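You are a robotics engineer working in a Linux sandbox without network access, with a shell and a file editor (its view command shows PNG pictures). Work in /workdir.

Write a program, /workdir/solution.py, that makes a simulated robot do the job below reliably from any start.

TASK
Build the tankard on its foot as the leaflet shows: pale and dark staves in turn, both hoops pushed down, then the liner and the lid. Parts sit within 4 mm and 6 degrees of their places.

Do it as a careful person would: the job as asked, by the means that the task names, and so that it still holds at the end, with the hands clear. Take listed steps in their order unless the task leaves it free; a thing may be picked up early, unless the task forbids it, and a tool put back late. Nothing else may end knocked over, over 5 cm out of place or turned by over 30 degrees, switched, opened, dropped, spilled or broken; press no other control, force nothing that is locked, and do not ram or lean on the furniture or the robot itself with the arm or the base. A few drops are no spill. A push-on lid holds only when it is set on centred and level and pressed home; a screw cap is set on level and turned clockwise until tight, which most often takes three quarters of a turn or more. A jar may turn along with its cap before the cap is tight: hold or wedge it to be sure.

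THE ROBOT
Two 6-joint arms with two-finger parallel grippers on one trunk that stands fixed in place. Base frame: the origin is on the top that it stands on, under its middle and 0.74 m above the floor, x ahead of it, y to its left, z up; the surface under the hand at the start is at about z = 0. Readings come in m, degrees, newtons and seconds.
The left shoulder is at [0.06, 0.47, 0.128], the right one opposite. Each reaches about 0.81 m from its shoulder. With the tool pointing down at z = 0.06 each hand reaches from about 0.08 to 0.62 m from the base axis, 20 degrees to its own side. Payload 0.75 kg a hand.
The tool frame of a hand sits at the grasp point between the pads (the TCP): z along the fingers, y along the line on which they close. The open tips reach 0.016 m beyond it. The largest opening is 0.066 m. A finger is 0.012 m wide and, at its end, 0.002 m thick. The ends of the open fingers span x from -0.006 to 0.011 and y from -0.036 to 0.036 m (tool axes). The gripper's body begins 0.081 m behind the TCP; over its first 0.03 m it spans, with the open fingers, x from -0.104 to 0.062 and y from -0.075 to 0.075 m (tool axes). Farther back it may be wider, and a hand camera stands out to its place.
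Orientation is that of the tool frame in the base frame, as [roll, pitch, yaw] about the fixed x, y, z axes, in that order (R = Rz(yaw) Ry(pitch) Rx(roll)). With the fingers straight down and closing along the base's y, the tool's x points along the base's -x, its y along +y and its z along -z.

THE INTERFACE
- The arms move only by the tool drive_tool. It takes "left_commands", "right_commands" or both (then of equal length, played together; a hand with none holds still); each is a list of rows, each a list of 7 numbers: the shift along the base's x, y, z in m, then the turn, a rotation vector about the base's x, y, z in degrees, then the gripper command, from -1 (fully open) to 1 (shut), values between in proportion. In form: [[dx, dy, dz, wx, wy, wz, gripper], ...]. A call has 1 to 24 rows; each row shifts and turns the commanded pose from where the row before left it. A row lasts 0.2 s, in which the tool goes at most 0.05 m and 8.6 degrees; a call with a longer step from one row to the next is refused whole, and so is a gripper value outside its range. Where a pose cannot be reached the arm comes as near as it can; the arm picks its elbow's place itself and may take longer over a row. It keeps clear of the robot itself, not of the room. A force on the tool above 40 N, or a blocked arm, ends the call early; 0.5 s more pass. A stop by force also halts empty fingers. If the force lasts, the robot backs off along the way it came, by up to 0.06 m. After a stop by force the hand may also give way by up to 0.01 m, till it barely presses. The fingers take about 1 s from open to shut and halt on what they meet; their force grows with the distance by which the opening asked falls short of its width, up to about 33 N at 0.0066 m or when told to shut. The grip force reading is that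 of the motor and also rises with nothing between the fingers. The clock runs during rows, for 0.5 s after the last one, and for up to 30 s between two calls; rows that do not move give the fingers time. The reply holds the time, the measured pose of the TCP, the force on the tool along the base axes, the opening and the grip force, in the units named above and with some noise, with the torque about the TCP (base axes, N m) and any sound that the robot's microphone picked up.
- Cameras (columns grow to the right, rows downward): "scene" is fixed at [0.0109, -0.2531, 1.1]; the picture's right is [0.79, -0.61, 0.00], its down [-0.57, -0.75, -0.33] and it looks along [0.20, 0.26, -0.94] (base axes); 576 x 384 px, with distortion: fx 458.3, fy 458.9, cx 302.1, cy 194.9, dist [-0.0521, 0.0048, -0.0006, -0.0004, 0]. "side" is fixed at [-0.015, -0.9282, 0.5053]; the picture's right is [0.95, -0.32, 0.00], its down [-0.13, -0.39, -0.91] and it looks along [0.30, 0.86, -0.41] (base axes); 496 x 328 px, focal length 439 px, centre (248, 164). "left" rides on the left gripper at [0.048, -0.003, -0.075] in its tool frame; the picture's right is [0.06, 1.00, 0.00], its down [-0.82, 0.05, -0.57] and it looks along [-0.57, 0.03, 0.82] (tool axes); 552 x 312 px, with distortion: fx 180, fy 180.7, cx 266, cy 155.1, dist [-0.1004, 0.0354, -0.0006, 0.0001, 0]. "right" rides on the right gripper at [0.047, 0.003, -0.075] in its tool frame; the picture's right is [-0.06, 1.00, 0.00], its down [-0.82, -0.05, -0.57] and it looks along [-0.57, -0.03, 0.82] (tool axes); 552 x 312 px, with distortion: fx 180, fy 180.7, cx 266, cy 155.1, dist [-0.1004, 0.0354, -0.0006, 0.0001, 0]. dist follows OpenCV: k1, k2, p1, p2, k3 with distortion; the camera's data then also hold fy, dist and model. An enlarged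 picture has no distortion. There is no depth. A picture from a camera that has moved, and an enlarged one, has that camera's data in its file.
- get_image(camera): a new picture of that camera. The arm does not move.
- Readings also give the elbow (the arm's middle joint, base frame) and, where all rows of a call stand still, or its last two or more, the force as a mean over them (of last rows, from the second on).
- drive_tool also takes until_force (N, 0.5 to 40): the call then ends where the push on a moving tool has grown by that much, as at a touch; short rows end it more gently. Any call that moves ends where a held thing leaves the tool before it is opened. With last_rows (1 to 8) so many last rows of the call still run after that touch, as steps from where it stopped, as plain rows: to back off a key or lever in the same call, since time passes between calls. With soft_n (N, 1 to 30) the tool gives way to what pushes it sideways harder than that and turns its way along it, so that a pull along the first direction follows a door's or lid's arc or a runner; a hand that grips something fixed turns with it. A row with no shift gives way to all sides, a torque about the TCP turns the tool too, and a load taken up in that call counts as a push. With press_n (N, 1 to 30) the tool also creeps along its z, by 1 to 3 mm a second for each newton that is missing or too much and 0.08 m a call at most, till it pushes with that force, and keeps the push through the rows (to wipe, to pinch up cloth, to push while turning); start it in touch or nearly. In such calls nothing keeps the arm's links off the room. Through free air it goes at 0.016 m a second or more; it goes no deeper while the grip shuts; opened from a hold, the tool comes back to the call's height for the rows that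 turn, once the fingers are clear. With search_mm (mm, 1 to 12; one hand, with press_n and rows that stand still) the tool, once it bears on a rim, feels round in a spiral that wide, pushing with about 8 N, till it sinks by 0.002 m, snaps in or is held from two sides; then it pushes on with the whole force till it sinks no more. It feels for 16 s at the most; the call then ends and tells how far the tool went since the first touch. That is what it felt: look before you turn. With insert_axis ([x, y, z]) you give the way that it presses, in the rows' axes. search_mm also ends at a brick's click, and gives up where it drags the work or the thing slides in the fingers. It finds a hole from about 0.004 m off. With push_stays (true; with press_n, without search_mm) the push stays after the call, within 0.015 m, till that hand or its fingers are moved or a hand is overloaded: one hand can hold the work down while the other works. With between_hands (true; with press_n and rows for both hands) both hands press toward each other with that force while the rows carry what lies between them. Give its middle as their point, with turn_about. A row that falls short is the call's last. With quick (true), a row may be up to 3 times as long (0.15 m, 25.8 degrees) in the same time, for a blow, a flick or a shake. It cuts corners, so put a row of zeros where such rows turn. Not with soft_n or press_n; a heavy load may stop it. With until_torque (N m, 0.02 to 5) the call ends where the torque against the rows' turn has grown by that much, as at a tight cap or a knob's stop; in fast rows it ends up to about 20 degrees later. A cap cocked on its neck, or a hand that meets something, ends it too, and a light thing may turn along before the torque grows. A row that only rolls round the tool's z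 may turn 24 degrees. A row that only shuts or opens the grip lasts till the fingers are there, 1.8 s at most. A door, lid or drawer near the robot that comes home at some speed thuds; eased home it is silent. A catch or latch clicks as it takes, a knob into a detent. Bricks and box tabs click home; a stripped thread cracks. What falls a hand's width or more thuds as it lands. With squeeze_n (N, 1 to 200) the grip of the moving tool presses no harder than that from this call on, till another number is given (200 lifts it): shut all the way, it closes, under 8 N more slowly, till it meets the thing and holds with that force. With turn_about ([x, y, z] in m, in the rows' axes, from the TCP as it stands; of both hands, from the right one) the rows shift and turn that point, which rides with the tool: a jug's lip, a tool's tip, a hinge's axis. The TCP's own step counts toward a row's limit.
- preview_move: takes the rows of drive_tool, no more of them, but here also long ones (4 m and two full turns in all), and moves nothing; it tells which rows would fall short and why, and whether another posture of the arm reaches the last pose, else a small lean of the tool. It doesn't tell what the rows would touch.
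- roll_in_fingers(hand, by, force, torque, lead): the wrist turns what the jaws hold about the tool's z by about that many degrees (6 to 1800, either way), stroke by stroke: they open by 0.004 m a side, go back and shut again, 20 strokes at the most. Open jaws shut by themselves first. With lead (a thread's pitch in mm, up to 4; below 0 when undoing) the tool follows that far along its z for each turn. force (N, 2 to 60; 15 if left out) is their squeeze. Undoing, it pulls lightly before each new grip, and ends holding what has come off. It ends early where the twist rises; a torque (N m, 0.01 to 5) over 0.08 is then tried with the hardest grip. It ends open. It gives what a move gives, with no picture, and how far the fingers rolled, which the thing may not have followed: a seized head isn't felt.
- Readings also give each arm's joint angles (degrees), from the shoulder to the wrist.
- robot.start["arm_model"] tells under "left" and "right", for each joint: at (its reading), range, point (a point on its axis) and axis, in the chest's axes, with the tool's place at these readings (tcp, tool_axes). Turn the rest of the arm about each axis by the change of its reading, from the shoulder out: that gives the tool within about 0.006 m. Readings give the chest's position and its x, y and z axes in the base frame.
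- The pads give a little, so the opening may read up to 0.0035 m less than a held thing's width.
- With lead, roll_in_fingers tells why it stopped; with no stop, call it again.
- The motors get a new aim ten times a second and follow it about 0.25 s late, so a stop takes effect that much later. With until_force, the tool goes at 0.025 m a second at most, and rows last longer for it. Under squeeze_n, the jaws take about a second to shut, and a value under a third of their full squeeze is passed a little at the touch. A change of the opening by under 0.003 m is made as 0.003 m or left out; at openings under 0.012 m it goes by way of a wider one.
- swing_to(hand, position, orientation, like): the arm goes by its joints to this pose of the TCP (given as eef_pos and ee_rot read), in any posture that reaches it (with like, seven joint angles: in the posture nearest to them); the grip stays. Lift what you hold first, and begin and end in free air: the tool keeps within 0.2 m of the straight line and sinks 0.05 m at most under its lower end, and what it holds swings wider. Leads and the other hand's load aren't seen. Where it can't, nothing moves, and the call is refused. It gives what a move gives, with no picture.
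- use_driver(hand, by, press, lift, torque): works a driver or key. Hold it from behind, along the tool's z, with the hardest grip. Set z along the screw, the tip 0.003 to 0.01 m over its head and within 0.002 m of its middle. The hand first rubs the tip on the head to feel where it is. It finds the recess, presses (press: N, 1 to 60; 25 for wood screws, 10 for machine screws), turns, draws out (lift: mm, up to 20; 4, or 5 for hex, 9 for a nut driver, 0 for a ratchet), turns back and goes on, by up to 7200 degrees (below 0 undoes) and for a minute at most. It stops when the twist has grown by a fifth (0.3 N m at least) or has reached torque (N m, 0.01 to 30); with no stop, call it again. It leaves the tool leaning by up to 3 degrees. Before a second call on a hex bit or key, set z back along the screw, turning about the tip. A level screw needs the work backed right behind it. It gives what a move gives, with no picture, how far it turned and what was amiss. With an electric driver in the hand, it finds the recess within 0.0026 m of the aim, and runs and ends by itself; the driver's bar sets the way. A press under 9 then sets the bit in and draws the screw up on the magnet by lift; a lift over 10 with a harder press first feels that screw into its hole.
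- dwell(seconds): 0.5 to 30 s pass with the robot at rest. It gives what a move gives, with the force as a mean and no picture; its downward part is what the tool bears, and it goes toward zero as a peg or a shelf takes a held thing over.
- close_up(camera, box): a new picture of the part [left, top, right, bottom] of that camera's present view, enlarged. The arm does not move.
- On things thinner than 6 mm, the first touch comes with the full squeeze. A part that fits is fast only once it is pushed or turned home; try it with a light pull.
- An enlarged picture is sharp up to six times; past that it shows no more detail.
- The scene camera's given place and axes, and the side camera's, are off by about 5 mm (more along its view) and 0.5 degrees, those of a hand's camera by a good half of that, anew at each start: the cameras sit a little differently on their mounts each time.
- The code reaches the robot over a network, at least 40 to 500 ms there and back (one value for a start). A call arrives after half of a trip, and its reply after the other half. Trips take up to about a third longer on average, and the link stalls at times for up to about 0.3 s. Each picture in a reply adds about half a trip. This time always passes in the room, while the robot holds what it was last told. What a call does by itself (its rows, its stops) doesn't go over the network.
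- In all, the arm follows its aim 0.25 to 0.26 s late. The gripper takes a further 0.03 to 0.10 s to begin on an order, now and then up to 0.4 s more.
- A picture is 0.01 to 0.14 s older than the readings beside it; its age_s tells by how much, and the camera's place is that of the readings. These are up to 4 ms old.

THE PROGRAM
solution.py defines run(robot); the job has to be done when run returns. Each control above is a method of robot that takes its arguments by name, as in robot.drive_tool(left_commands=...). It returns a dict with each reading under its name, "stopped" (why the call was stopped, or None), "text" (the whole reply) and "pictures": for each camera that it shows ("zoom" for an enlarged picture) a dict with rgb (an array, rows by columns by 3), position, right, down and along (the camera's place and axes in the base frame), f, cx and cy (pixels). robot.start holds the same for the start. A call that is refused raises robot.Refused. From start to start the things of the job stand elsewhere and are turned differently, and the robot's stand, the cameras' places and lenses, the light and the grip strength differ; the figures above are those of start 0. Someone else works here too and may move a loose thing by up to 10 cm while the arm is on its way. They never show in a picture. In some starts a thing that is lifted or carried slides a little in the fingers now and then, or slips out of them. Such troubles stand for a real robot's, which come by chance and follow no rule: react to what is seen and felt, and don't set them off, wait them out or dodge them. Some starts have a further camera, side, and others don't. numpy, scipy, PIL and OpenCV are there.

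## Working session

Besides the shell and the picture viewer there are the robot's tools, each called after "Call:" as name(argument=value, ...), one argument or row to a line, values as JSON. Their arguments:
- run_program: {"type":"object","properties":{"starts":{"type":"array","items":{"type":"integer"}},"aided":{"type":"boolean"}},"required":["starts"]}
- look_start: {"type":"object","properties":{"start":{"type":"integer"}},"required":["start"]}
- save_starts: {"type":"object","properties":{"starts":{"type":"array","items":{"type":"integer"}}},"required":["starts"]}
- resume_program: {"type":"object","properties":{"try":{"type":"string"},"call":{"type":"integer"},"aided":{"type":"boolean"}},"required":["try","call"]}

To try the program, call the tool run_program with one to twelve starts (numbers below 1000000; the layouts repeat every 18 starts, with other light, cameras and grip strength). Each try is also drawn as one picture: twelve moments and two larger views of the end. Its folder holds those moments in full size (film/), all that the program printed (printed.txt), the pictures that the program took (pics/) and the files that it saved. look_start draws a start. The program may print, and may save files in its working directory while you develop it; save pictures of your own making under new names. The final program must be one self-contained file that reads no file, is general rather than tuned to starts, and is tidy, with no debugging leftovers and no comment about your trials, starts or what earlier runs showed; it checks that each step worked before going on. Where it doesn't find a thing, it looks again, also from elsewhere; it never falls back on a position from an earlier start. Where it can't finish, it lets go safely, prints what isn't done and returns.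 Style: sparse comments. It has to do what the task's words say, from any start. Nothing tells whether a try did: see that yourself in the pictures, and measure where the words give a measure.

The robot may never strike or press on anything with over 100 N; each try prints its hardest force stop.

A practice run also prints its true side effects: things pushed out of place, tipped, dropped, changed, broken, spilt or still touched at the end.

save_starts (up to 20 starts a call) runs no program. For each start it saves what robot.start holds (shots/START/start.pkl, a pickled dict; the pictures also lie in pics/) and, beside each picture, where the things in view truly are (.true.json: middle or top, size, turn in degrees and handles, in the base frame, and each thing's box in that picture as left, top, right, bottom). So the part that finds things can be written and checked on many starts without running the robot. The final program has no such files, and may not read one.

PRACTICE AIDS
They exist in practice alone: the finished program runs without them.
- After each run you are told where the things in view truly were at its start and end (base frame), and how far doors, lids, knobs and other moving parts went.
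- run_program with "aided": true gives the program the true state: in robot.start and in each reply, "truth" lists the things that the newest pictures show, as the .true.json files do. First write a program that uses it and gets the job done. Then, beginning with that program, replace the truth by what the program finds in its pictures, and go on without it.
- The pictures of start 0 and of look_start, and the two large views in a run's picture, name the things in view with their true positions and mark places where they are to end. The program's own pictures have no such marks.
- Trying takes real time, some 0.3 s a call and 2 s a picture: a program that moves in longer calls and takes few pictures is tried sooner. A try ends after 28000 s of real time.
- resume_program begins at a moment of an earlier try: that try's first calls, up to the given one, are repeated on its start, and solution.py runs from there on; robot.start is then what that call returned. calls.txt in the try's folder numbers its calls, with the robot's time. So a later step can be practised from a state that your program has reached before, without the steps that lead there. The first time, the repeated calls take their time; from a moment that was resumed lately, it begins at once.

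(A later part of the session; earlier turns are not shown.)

Call:
run_program(
  starts=[20,23,24,25,26,27,32,34,35],
  aided=true,
)

```text
start 20: the program ran to its end; ended at 1239 s after 678 calls; force stops 0; side effects: none; picture: runs/024_start20/film.png
truly, at the start (base frame, m): pale stave middle [0.262, 0.105, 0.067], turned -180.0 degrees; pale stave middle [0.307, 0.105, 0.067], turned -180.0 degrees; pale stave middle [0.352, 0.105, 0.067], turned -180.0 degrees; pale stave middle [0.397, 0.105, 0.067], turned -180.0 degrees; pale stave middle [0.442, 0.105, 0.067], turned -180.0 degrees; pale stave middle [0.487, 0.105, 0.067], turned -180.0 degrees; dark stave middle [0.263, -0.184, 0.067], turned 0.0 degrees; dark stave middle [0.308, -0.184, 0.067], turned 0.0 degrees; dark stave middle [0.353, -0.184, 0.067], turned 0.0 degrees; dark stave middle [0.398, -0.184, 0.067], turned 0.0 degrees; dark stave middle [0.443, -0.184, 0.067], turned 0.0 degrees; dark stave middle [0.488, -0.184, 0.067], turned 0.0 degrees; plain hoop middle [0.254, 0.264, 0.008], turned -172.0 degrees; handle hoop middle [0.217, -0.345, 0.016], turned -12.0 degrees; steel liner middle [0.39, 0.242, 0.064], turned 67.0 degrees; tankard lid middle [0.472, -0.375, 0.022], turned -37.0 degrees
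truly, at the end (base frame, m): pale stave middle [0.351, -0.004, 0.071], turned -151.0 degrees; pale stave middle [0.329, -0.039, 0.071], turned -92.0 degrees; pale stave middle [0.35, -0.075, 0.071], turned -31.0 degrees; pale stave middle [0.39, -0.076, 0.071], turned 30.0 degrees; pale stave middle [0.411, -0.041, 0.071], turned 89.0 degrees; pale stave middle [0.392, -0.005, 0.071], turned 150.0 degrees; dark stave middle [0.335, -0.019, 0.071], turned -122.0 degrees; dark stave middle [0.335, -0.06, 0.071], turned -61.0 degrees; dark stave middle [0.37, -0.081, 0.071], turned -1.0 degrees; dark stave middle [0.405, -0.061, 0.071], turned 59.0 degrees; dark stave middle [0.371, 0.001, 0.071], turned 180.0 degrees; dark stave middle [0.406, -0.02, 0.071], turned 120.0 degrees; plain hoop middle [0.371, -0.039, 0.052], turned 145.0 degrees; handle hoop middle [0.37, -0.06, 0.083], turned -92.0 degrees; steel liner middle [0.37, -0.04, 0.088], turned 25.0 degrees; tankard lid middle [0.371, -0.041, 0.165], turned 8.0 degrees
done

start 23: the program ran to its end; ended at 115 s after 57 calls; force stops 0; side effects: tk dark5 is still touched; picture: runs/024_start23/film.png
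truly, at the start (base frame, m): pale stave middle [0.262, 0.155, 0.067], turned -180.0 degrees; pale stave middle [0.307, 0.155, 0.067], turned -180.0 degrees; pale stave middle [0.352, 0.155, 0.067], turned -180.0 degrees; pale stave middle [0.397, 0.155, 0.067], turned -180.0 degrees; pale stave middle [0.442, 0.155, 0.067], turned -180.0 degrees; pale stave middle [0.487, 0.155, 0.067], turned -180.0 degrees; dark stave middle [0.263, -0.134, 0.067], turned 0.0 degrees; dark stave middle [0.308, -0.134, 0.067], turned 0.0 degrees; dark stave middle [0.353, -0.134, 0.067], turned 0.0 degrees; dark stave middle [0.398, -0.134, 0.067], turned 0.0 degrees; dark stave middle [0.443, -0.134, 0.067], turned 0.0 degrees; dark stave middle [0.488, -0.134, 0.067], turned 0.0 degrees; plain hoop middle [0.163, 0.057, 0.008], turned -83.0 degrees; handle hoop middle [0.085, -0.165, 0.016], turned -53.0 degrees; steel liner middle [0.089, 0.19, 0.064], turned -109.0 degrees; tankard lid middle [0.435, -0.274, 0.022], turned -46.0 degrees
truly, at the end (base frame, m): pale stave middle [0.262, 0.155, 0.067], turned -180.0 degrees; pale stave middle [0.307, 0.155, 0.067], turned -180.0 degrees; pale stave middle [0.352, 0.155, 0.067], turned -180.0 degrees; pale stave middle [0.397, 0.155, 0.067], turned -180.0 degrees; pale stave middle [0.442, 0.155, 0.067], turned -180.0 degrees; pale stave middle [0.487, 0.155, 0.067], turned -180.0 degrees; dark stave middle [0.263, -0.134, 0.067], turned 0.0 degrees; dark stave middle [0.308, -0.134, 0.067], turned 0.0 degrees; dark stave middle [0.353, -0.134, 0.067], turned 0.0 degrees; dark stave middle [0.398, -0.134, 0.067], turned 0.0 degrees; dark stave middle [0.443, -0.134, 0.067], turned 0.0 degrees; dark stave middle [0.412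, 0.011, 0.1], turned 89.0 degrees; plain hoop middle [0.163, 0.057, 0.008], turned -83.0 degrees; handle hoop middle [0.085, -0.165, 0.016], turned -53.0 degrees; steel liner middle [0.089, 0.19, 0.064], turned -109.0 degrees; tankard lid middle [0.435, -0.274, 0.022], turned -46.0 degrees
solution.py", line 1238, in model
    return unhidden(shape.edges(eye), eye, solids, T)
                    ~~~~~~~~~~~^^^^^
  File "solution.py", line 1100, in edges
    rows = np.vstack([placed(T, stave_edges(apply(inv(T), eye))) for T in self.standing.values()])
    return _nx.concatenate(arrs, 0, dtype=dtype, casting=casting)
           ~~~~~~~~~~~~~~~^^^^^^^^^^^^^^^^^^^^^^^^^^^^^^^^^^^^^^^
ValueError: need at least one array to concatenate

start 24: the program ran to its end; ended at 898 s after 606 calls; force stops 0; side effects: none; picture: runs/024_start24/film.png
truly, at the start (base frame, m): pale stave middle [0.212, 0.155, 0.067], turned -180.0 degrees; pale stave middle [0.257, 0.155, 0.067], turned -180.0 degrees; pale stave middle [0.302, 0.155, 0.067], turned -180.0 degrees; pale stave middle [0.347, 0.155, 0.067], turned -180.0 degrees; pale stave middle [0.392, 0.155, 0.067], turned -180.0 degrees; pale stave middle [0.437, 0.155, 0.067], turned -180.0 degrees; dark stave middle [0.213, -0.134, 0.067], turned 0.0 degrees; dark stave middle [0.258, -0.134, 0.067], turned 0.0 degrees; dark stave middle [0.303, -0.134, 0.067], turned 0.0 degrees; dark stave middle [0.348, -0.134, 0.067], turned 0.0 degrees; dark stave middle [0.393, -0.134, 0.067], turned 0.0 degrees; dark stave middle [0.438, -0.134, 0.067], turned 0.0 degrees; plain hoop middle [0.329, 0.261, 0.008], turned -112.0 degrees; handle hoop middle [0.317, -0.391, 0.016], turned 89.0 degrees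; steel liner middle [0.095, 0.22, 0.064], turned -64.0 degrees; tankard lid middle [0.099, -0.138, 0.022], turned -152.0 degrees
truly, at the end (base frame, m): pale stave middle [0.301, 0.045, 0.071], turned -150.0 degrees; pale stave middle [0.281, 0.009, 0.071], turned -90.0 degrees; pale stave middle [0.302, -0.027, 0.071], turned -31.0 degrees; pale stave middle [0.343, -0.026, 0.071], turned 31.0 degrees; pale stave middle [0.363, 0.009, 0.071], turned 89.0 degrees; pale stave middle [0.342, 0.045, 0.071], turned 151.0 degrees; dark stave middle [0.286, 0.03, 0.071], turned -121.0 degrees; dark stave middle [0.287, -0.012, 0.071], turned -60.0 degrees; dark stave middle [0.322, -0.032, 0.071], turned 0.0 degrees; dark stave middle [0.357, -0.011, 0.071], turned 60.0 degrees; dark stave middle [0.322, 0.05, 0.071], turned -180.0 degrees; dark stave middle [0.357, 0.03, 0.071], turned 121.0 degrees; plain hoop middle [0.322, 0.01, 0.052], turned -160.0 degrees; handle hoop middle [0.322, -0.012, 0.083], turned -91.0 degrees; steel liner middle [0.323, 0.008, 0.088], turned -45.0 degrees; tankard lid middle [0.324, 0.007, 0.165], turned 164.0 degrees
done

start 25: the program ran to its end; ended at 108 s after 61 calls; force stops 0; side effects: tk dark5 is still touched; picture: runs/024_start25/film.png
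truly, at the start (base frame, m): pale stave middle [0.263, 0.155, 0.067], turned -180.0 degrees; pale stave middle [0.308, 0.155, 0.067], turned -180.0 degrees; pale stave middle [0.353, 0.155, 0.067], turned -180.0 degrees; pale stave middle [0.398, 0.155, 0.067], turned -180.0 degrees; pale stave middle [0.443, 0.155, 0.067], turned -180.0 degrees; pale stave middle [0.488, 0.155, 0.067], turned -180.0 degrees; dark stave middle [0.262, -0.135, 0.067], turned 0.0 degrees; dark stave middle [0.307, -0.135, 0.067], turned 0.0 degrees; dark stave middle [0.352, -0.135, 0.067], turned 0.0 degrees; dark stave middle [0.397, -0.135, 0.067], turned 0.0 degrees; dark stave middle [0.442, -0.135, 0.067], turned 0.0 degrees; dark stave middle [0.487, -0.135, 0.067], turned 0.0 degrees; plain hoop middle [0.329, 0.294, 0.008], turned 133.0 degrees; handle hoop middle [0.114, -0.183, 0.016], turned 22.0 degrees; steel liner middle [0.555, 0.305, 0.064], turned -49.0 degrees; tankard lid middle [0.5, -0.351, 0.022], turned 162.0 degrees
truly, at the end (base frame, m): pale stave middle [0.263, 0.155, 0.067], turned -180.0 degrees; pale stave middle [0.308, 0.155, 0.067], turned -180.0 degrees; pale stave middle [0.353, 0.155, 0.067], turned -180.0 degrees; pale stave middle [0.398, 0.155, 0.067], turned -180.0 degrees; pale stave middle [0.443, 0.155, 0.067], turned -180.0 degrees; pale stave middle [0.488, 0.155, 0.067], turned -180.0 degrees; dark stave middle [0.262, -0.135, 0.067], turned 0.0 degrees; dark stave middle [0.307, -0.135, 0.067], turned 0.0 degrees; dark stave middle [0.352, -0.135, 0.067], turned 0.0 degrees; dark stave middle [0.397, -0.135, 0.067], turned 0.0 degrees; dark stave middle [0.442, -0.135, 0.067], turned 0.0 degrees; dark stave middle [0.413,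 0.01, 0.103], turned 90.0 degrees; plain hoop middle [0.329, 0.294, 0.008], turned 133.0 degrees; handle hoop middle [0.114, -0.183, 0.016], turned 22.0 degrees; steel liner middle [0.555, 0.305, 0.064], turned -49.0 degrees; tankard lid middle [0.5, -0.351, 0.022], turned 162.0 degrees
solution.py", line 1238, in model
    return unhidden(shape.edges(eye), eye, solids, T)
                    ~~~~~~~~~~~^^^^^
  File "solution.py", line 1100, in edges
    rows = np.vstack([placed(T, stave_edges(apply(inv(T), eye))) for T in self.standing.values()])
    return _nx.concatenate(arrs, 0, dtype=dtype, casting=casting)
           ~~~~~~~~~~~~~~~^^^^^^^^^^^^^^^^^^^^^^^^^^^^^^^^^^^^^^^
ValueError: need at least one array to concatenate

start 26: the program ran to its end; ended at 97 s after 56 calls; force stops 0; side effects: tk dark5 is still touched; picture: runs/024_start26/film.png
truly, at the start (base frame, m): pale stave middle [0.262, 0.155, 0.067], turned -180.0 degrees; pale stave middle [0.307, 0.155, 0.067], turned -180.0 degrees; pale stave middle [0.352, 0.155, 0.067], turned -180.0 degrees; pale stave middle [0.397, 0.155, 0.067], turned -180.0 degrees; pale stave middle [0.442, 0.155, 0.067], turned -180.0 degrees; pale stave middle [0.487, 0.155, 0.067], turned -180.0 degrees; dark stave middle [0.263, -0.134, 0.067], turned 0.0 degrees; dark stave middle [0.308, -0.134, 0.067], turned 0.0 degrees; dark stave middle [0.353, -0.134, 0.067], turned 0.0 degrees; dark stave middle [0.398, -0.134, 0.067], turned 0.0 degrees; dark stave middle [0.443, -0.134, 0.067], turned 0.0 degrees; dark stave middle [0.488, -0.134, 0.067], turned 0.0 degrees; plain hoop middle [0.341, 0.265, 0.008], turned -67.0 degrees; handle hoop middle [0.315, -0.252, 0.041], turned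 -180.0 degrees; steel liner middle [0.535, 0.325, 0.064], turned 128.0 degrees; tankard lid middle [0.481, -0.279, 0.022], turned -97.0 degrees
truly, at the end (base frame, m): pale stave middle [0.262, 0.155, 0.067], turned -180.0 degrees; pale stave middle [0.307, 0.155, 0.067], turned -180.0 degrees; pale stave middle [0.352, 0.155, 0.067], turned -180.0 degrees; pale stave middle [0.397, 0.155, 0.067], turned -180.0 degrees; pale stave middle [0.442, 0.155, 0.067], turned -180.0 degrees; pale stave middle [0.487, 0.155, 0.067], turned -180.0 degrees; dark stave middle [0.263, -0.134, 0.067], turned 0.0 degrees; dark stave middle [0.308, -0.134, 0.067], turned 0.0 degrees; dark stave middle [0.353, -0.134, 0.067], turned 0.0 degrees; dark stave middle [0.398, -0.134, 0.067], turned 0.0 degrees; dark stave middle [0.443, -0.134, 0.067], turned 0.0 degrees; dark stave middle [0.412, 0.012, 0.104], turned 90.0 degrees; plain hoop middle [0.341, 0.265, 0.008], turned -67.0 degrees; handle hoop middle [0.315, -0.252, 0.041], turned -180.0 degrees; steel liner middle [0.535, 0.325, 0.064], turned 128.0 degrees; tankard lid middle [0.481, -0.279, 0.022], turned -97.0 degrees
solution.py", line 1238, in model
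    return unhidden(shape.edges(eye), eye, solids, T)
                    ~~~~~~~~~~~^^^^^
  File "solution.py", line 1100, in edges
    rows = np.vstack([placed(T, stave_edges(apply(inv(T), eye))) for T in self.standing.values()])
    return _nx.concatenate(arrs, 0, dtype=dtype, casting=casting)
           ~~~~~~~~~~~~~~~^^^^^^^^^^^^^^^^^^^^^^^^^^^^^^^^^^^^^^^
ValueError: need at least one array to concatenate

start 27: the program ran to its end; ended at 105 s after 59 calls; force stops 0; side effects: tk dark5 is still touched; picture: runs/024_start27/film.png
truly, at the start (base frame, m): pale stave middle [0.262, 0.155, 0.067], turned -180.0 degrees; pale stave middle [0.307, 0.155, 0.067], turned -180.0 degrees; pale stave middle [0.352, 0.155, 0.067], turned -180.0 degrees; pale stave middle [0.397, 0.155, 0.067], turned -180.0 degrees; pale stave middle [0.442, 0.155, 0.067], turned -180.0 degrees; pale stave middle [0.487, 0.155, 0.067], turned -180.0 degrees; dark stave middle [0.263, -0.134, 0.067], turned 0.0 degrees; dark stave middle [0.308, -0.134, 0.067], turned 0.0 degrees; dark stave middle [0.353, -0.134, 0.067], turned 0.0 degrees; dark stave middle [0.398, -0.134, 0.067], turned 0.0 degrees; dark stave middle [0.443, -0.134, 0.067], turned 0.0 degrees; dark stave middle [0.488, -0.134, 0.067], turned 0.0 degrees; plain hoop middle [0.208, 0.011, 0.008], turned 24.0 degrees; handle hoop middle [0.117, -0.198, 0.016], turned 122.0 degrees; steel liner middle [0.454, 0.262, 0.064], turned -122.0 degrees; tankard lid middle [0.512, -0.269, 0.022], turned -26.0 degrees
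truly, at the end (base frame, m): pale stave middle [0.262, 0.155, 0.067], turned -180.0 degrees; pale stave middle [0.307, 0.155, 0.067], turned -180.0 degrees; pale stave middle [0.352, 0.155, 0.067], turned -180.0 degrees; pale stave middle [0.397, 0.155, 0.067], turned -180.0 degrees; pale stave middle [0.442, 0.155, 0.067], turned -180.0 degrees; pale stave middle [0.487, 0.155, 0.067], turned -180.0 degrees; dark stave middle [0.263, -0.134, 0.067], turned 0.0 degrees; dark stave middle [0.308, -0.134, 0.067], turned 0.0 degrees; dark stave middle [0.353, -0.134, 0.067], turned 0.0 degrees; dark stave middle [0.398, -0.134, 0.067], turned 0.0 degrees; dark stave middle [0.443, -0.134, 0.067], turned 0.0 degrees; dark stave middle [0.413, 0.009, 0.104], turned 91.0 degrees; plain hoop middle [0.208, 0.011, 0.008], turned 24.0 degrees; handle hoop middle [0.117, -0.198, 0.016], turned 122.0 degrees; steel liner middle [0.454, 0.262, 0.064], turned -122.0 degrees; tankard lid middle [0.512, -0.269, 0.022], turned -26.0 degrees
solution.py", line 1238, in model
    return unhidden(shape.edges(eye), eye, solids, T)
                    ~~~~~~~~~~~^^^^^
  File "solution.py", line 1100, in edges
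    rows = np.vstack([placed(T, stave_edges(apply(inv(T), eye))) for T in self.standing.values()])
    return _nx.concatenate(arrs, 0, dtype=dtype, casting=casting)
           ~~~~~~~~~~~~~~~^^^^^^^^^^^^^^^^^^^^^^^^^^^^^^^^^^^^^^^
ValueError: need at least one array to concatenate

start 32: the program ran to its end; ended at 1510 s after 1322 calls; force stops 0; side effects: none; picture: runs/024_start32/film.png
truly, at the start (base frame, m): pale stave middle [0.262, 0.105, 0.067], turned -180.0 degrees; pale stave middle [0.307, 0.105, 0.067], turned -180.0 degrees; pale stave middle [0.352, 0.105, 0.067], turned -180.0 degrees; pale stave middle [0.397, 0.105, 0.067], turned -180.0 degrees; pale stave middle [0.442, 0.105, 0.067], turned -180.0 degrees; pale stave middle [0.487, 0.105, 0.067], turned -180.0 degrees; dark stave middle [0.263, -0.184, 0.067], turned 0.0 degrees; dark stave middle [0.308, -0.184, 0.067], turned 0.0 degrees; dark stave middle [0.353, -0.184, 0.067], turned 0.0 degrees; dark stave middle [0.398, -0.184, 0.067], turned 0.0 degrees; dark stave middle [0.443, -0.184, 0.067], turned 0.0 degrees; dark stave middle [0.488, -0.184, 0.067], turned 0.0 degrees; plain hoop middle [0.177, 0.205, 0.008], turned 145.0 degrees; handle hoop middle [0.315, -0.302, 0.041], turned -180.0 degrees; steel liner middle [0.379, 0.204, 0.064], turned 126.0 degrees; tankard lid middle [0.459, -0.358, 0.022], turned 55.0 degrees
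truly, at the end (base frame, m): pale stave middle [0.349, -0.006, 0.071], turned -150.0 degrees; pale stave middle [0.329, -0.041, 0.071], turned -90.0 degrees; pale stave middle [0.349, -0.077, 0.071], turned -30.0 degrees; pale stave middle [0.39, -0.076, 0.071], turned 30.0 degrees; pale stave middle [0.411, -0.041, 0.071], turned 91.0 degrees; pale stave middle [0.39, -0.006, 0.071], turned 151.0 degrees; dark stave middle [0.334, -0.021, 0.071], turned -120.0 degrees; dark stave middle [0.334, -0.062, 0.071], turned -60.0 degrees; dark stave middle [0.369, -0.082, 0.071], turned 0.0 degrees; dark stave middle [0.405, -0.061, 0.071], turned 59.0 degrees; dark stave middle [0.369, 0.0, 0.071], turned -180.0 degrees; dark stave middle [0.405, -0.021, 0.071], turned 121.0 degrees; plain hoop middle [0.369, -0.04, 0.052], turned 140.0 degrees; handle hoop middle [0.369, -0.062, 0.084], turned -90.0 degrees; steel liner middle [0.244, 0.026, 0.033], turned 122.0 degrees; tankard lid middle [0.459, -0.358, 0.022], turned 55.0 degrees
the liner was not found

start 34: the program ran to its end; ended at 860 s after 559 calls; force stops 0; side effects: none; picture: runs/024_start34/film.png
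truly, at the start (base frame, m): pale stave middle [0.162, 0.105, 0.067], turned -180.0 degrees; pale stave middle [0.207, 0.105, 0.067], turned -180.0 degrees; pale stave middle [0.252, 0.105, 0.067], turned -180.0 degrees; pale stave middle [0.297, 0.105, 0.067], turned -180.0 degrees; pale stave middle [0.342, 0.105, 0.067], turned -180.0 degrees; pale stave middle [0.387, 0.105, 0.067], turned -180.0 degrees; dark stave middle [0.163, -0.184, 0.067], turned 0.0 degrees; dark stave middle [0.208, -0.184, 0.067], turned 0.0 degrees; dark stave middle [0.253, -0.184, 0.067], turned 0.0 degrees; dark stave middle [0.298, -0.184, 0.067], turned 0.0 degrees; dark stave middle [0.343, -0.184, 0.067], turned 0.0 degrees; dark stave middle [0.388, -0.184, 0.067], turned 0.0 degrees; plain hoop middle [0.068, 0.288, 0.008], turned 36.0 degrees; handle hoop middle [0.018, -0.224, 0.016], turned -80.0 degrees; steel liner middle [0.457, 0.278, 0.064], turned 2.0 degrees; tankard lid middle [0.366, -0.281, 0.022], turned 99.0 degrees
truly, at the end (base frame, m): pale stave middle [0.249, -0.005, 0.071], turned -150.0 degrees; pale stave middle [0.229, -0.04, 0.071], turned -91.0 degrees; pale stave middle [0.25, -0.075, 0.071], turned -30.0 degrees; pale stave middle [0.291, -0.075, 0.071], turned 31.0 degrees; pale stave middle [0.311, -0.04, 0.071], turned 91.0 degrees; pale stave middle [0.29, -0.004, 0.071], turned 151.0 degrees; dark stave middle [0.234, -0.02, 0.071], turned -120.0 degrees; dark stave middle [0.235, -0.06, 0.071], turned -60.0 degrees; dark stave middle [0.27, -0.081, 0.071], turned 0.0 degrees; dark stave middle [0.305, -0.06, 0.071], turned 61.0 degrees; dark stave middle [0.27, 0.001, 0.071], turned -179.0 degrees; dark stave middle [0.305, -0.019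, 0.071], turned 120.0 degrees; plain hoop middle [0.269, -0.039, 0.052], turned 12.0 degrees; handle hoop middle [0.27, -0.06, 0.083], turned -90.0 degrees; steel liner middle [0.27, -0.04, 0.088], turned -62.0 degrees; tankard lid middle [0.27, -0.041, 0.165], turned 129.0 degrees
done

start 35: the program ran to its end; ended at 852 s after 551 calls; force stops 0; side effects: none; picture: runs/024_start35/film.png
truly, at the start (base frame, m): pale stave middle [0.212, 0.105, 0.067], turned -180.0 degrees; pale stave middle [0.257, 0.105, 0.067], turned -180.0 degrees; pale stave middle [0.302, 0.105, 0.067], turned -180.0 degrees; pale stave middle [0.347, 0.105, 0.067], turned -180.0 degrees; pale stave middle [0.392, 0.105, 0.067], turned -180.0 degrees; pale stave middle [0.437, 0.105, 0.067], turned -180.0 degrees; dark stave middle [0.213, -0.184, 0.067], turned 0.0 degrees; dark stave middle [0.258, -0.184, 0.067], turned 0.0 degrees; dark stave middle [0.303, -0.184, 0.067], turned 0.0 degrees; dark stave middle [0.348, -0.184, 0.067], turned 0.0 degrees; dark stave middle [0.393, -0.184, 0.067], turned 0.0 degrees; dark stave middle [0.438, -0.184, 0.067], turned 0.0 degrees; plain hoop middle [0.25, 0.231, 0.008], turned -85.0 degrees; handle hoop middle [0.265, -0.302, 0.041], turned -180.0 degrees; steel liner middle [0.427, 0.189, 0.064], turned -174.0 degrees; tankard lid middle [0.438, -0.321, 0.022], turned -121.0 degrees
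truly, at the end (base frame, m): pale stave middle [0.3, -0.005, 0.071], turned -150.0 degrees; pale stave middle [0.28, -0.041, 0.071], turned -90.0 degrees; pale stave middle [0.301, -0.076, 0.071], turned -30.0 degrees; pale stave middle [0.342, -0.075, 0.071], turned 31.0 degrees; pale stave middle [0.362, -0.04, 0.071], turned 91.0 degrees; pale stave middle [0.341, -0.005, 0.071], turned 150.0 degrees; dark stave middle [0.286, -0.02, 0.071], turned -119.0 degrees; dark stave middle [0.286, -0.061, 0.071], turned -60.0 degrees; dark stave middle [0.321, -0.081, 0.071], turned 1.0 degrees; dark stave middle [0.357, -0.06, 0.07], turned 59.0 degrees; dark stave middle [0.321, 0.001, 0.071], turned 180.0 degrees; dark stave middle [0.356, -0.02, 0.071], turned 121.0 degrees; plain hoop middle [0.32, -0.039, 0.052], turned -176.0 degrees; handle hoop middle [0.321, -0.061, 0.083], turned -91.0 degrees; steel liner middle [0.322, -0.04, 0.088], turned 179.0 degrees; tankard lid middle [0.322, -0.041, 0.165], turned -94.0 degrees
done
```

```bash
cd /workdir && ls && wc -l src/*
```

```text
ba.pkl
ba.py
ba2.pkl
ba2.py
cal0.py
dev_tail.py
e1.py
e10.py
e11.py
e2.py
e3.py
e4.py
e5.py
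e6.py
e7.py
e8.py
e9.py
exp_head.py
fing.py
fr.py
fr2.py
hh.pkl
hh2.pkl
kin.py
lead.pkl
lib.py
logpics.py
mk.sh
mkr.sh
mont.py
pics
runs
sfit.py
shape.py
shots
solution.py
src
src_023
src_old
st.sh
start0
t1.py
t10.py
t11.py
t12.py
t13.py
t14.py
t15.py
t16.py
t17.py
t18.py
t19.py
t2.py
t20.py
t21.py
t22.py
t3.py
t4.py
t5.py
t6.py
t7.py
t8.py
t9.py
v
vis.py
  108 src/a_math.py
  208 src/b_vision.py
   96 src/c_jig.py
   54 src/c_parts.py
   86 src/c_shapes.py
   68 src/c_spot.py
   48 src/c_task.py
  365 src/d_arm.py
   94 src/e_bench.py
  212 src/f_job.py
   80 src/g_staves.py
  181 src/h_parts.py
 1600 total
```

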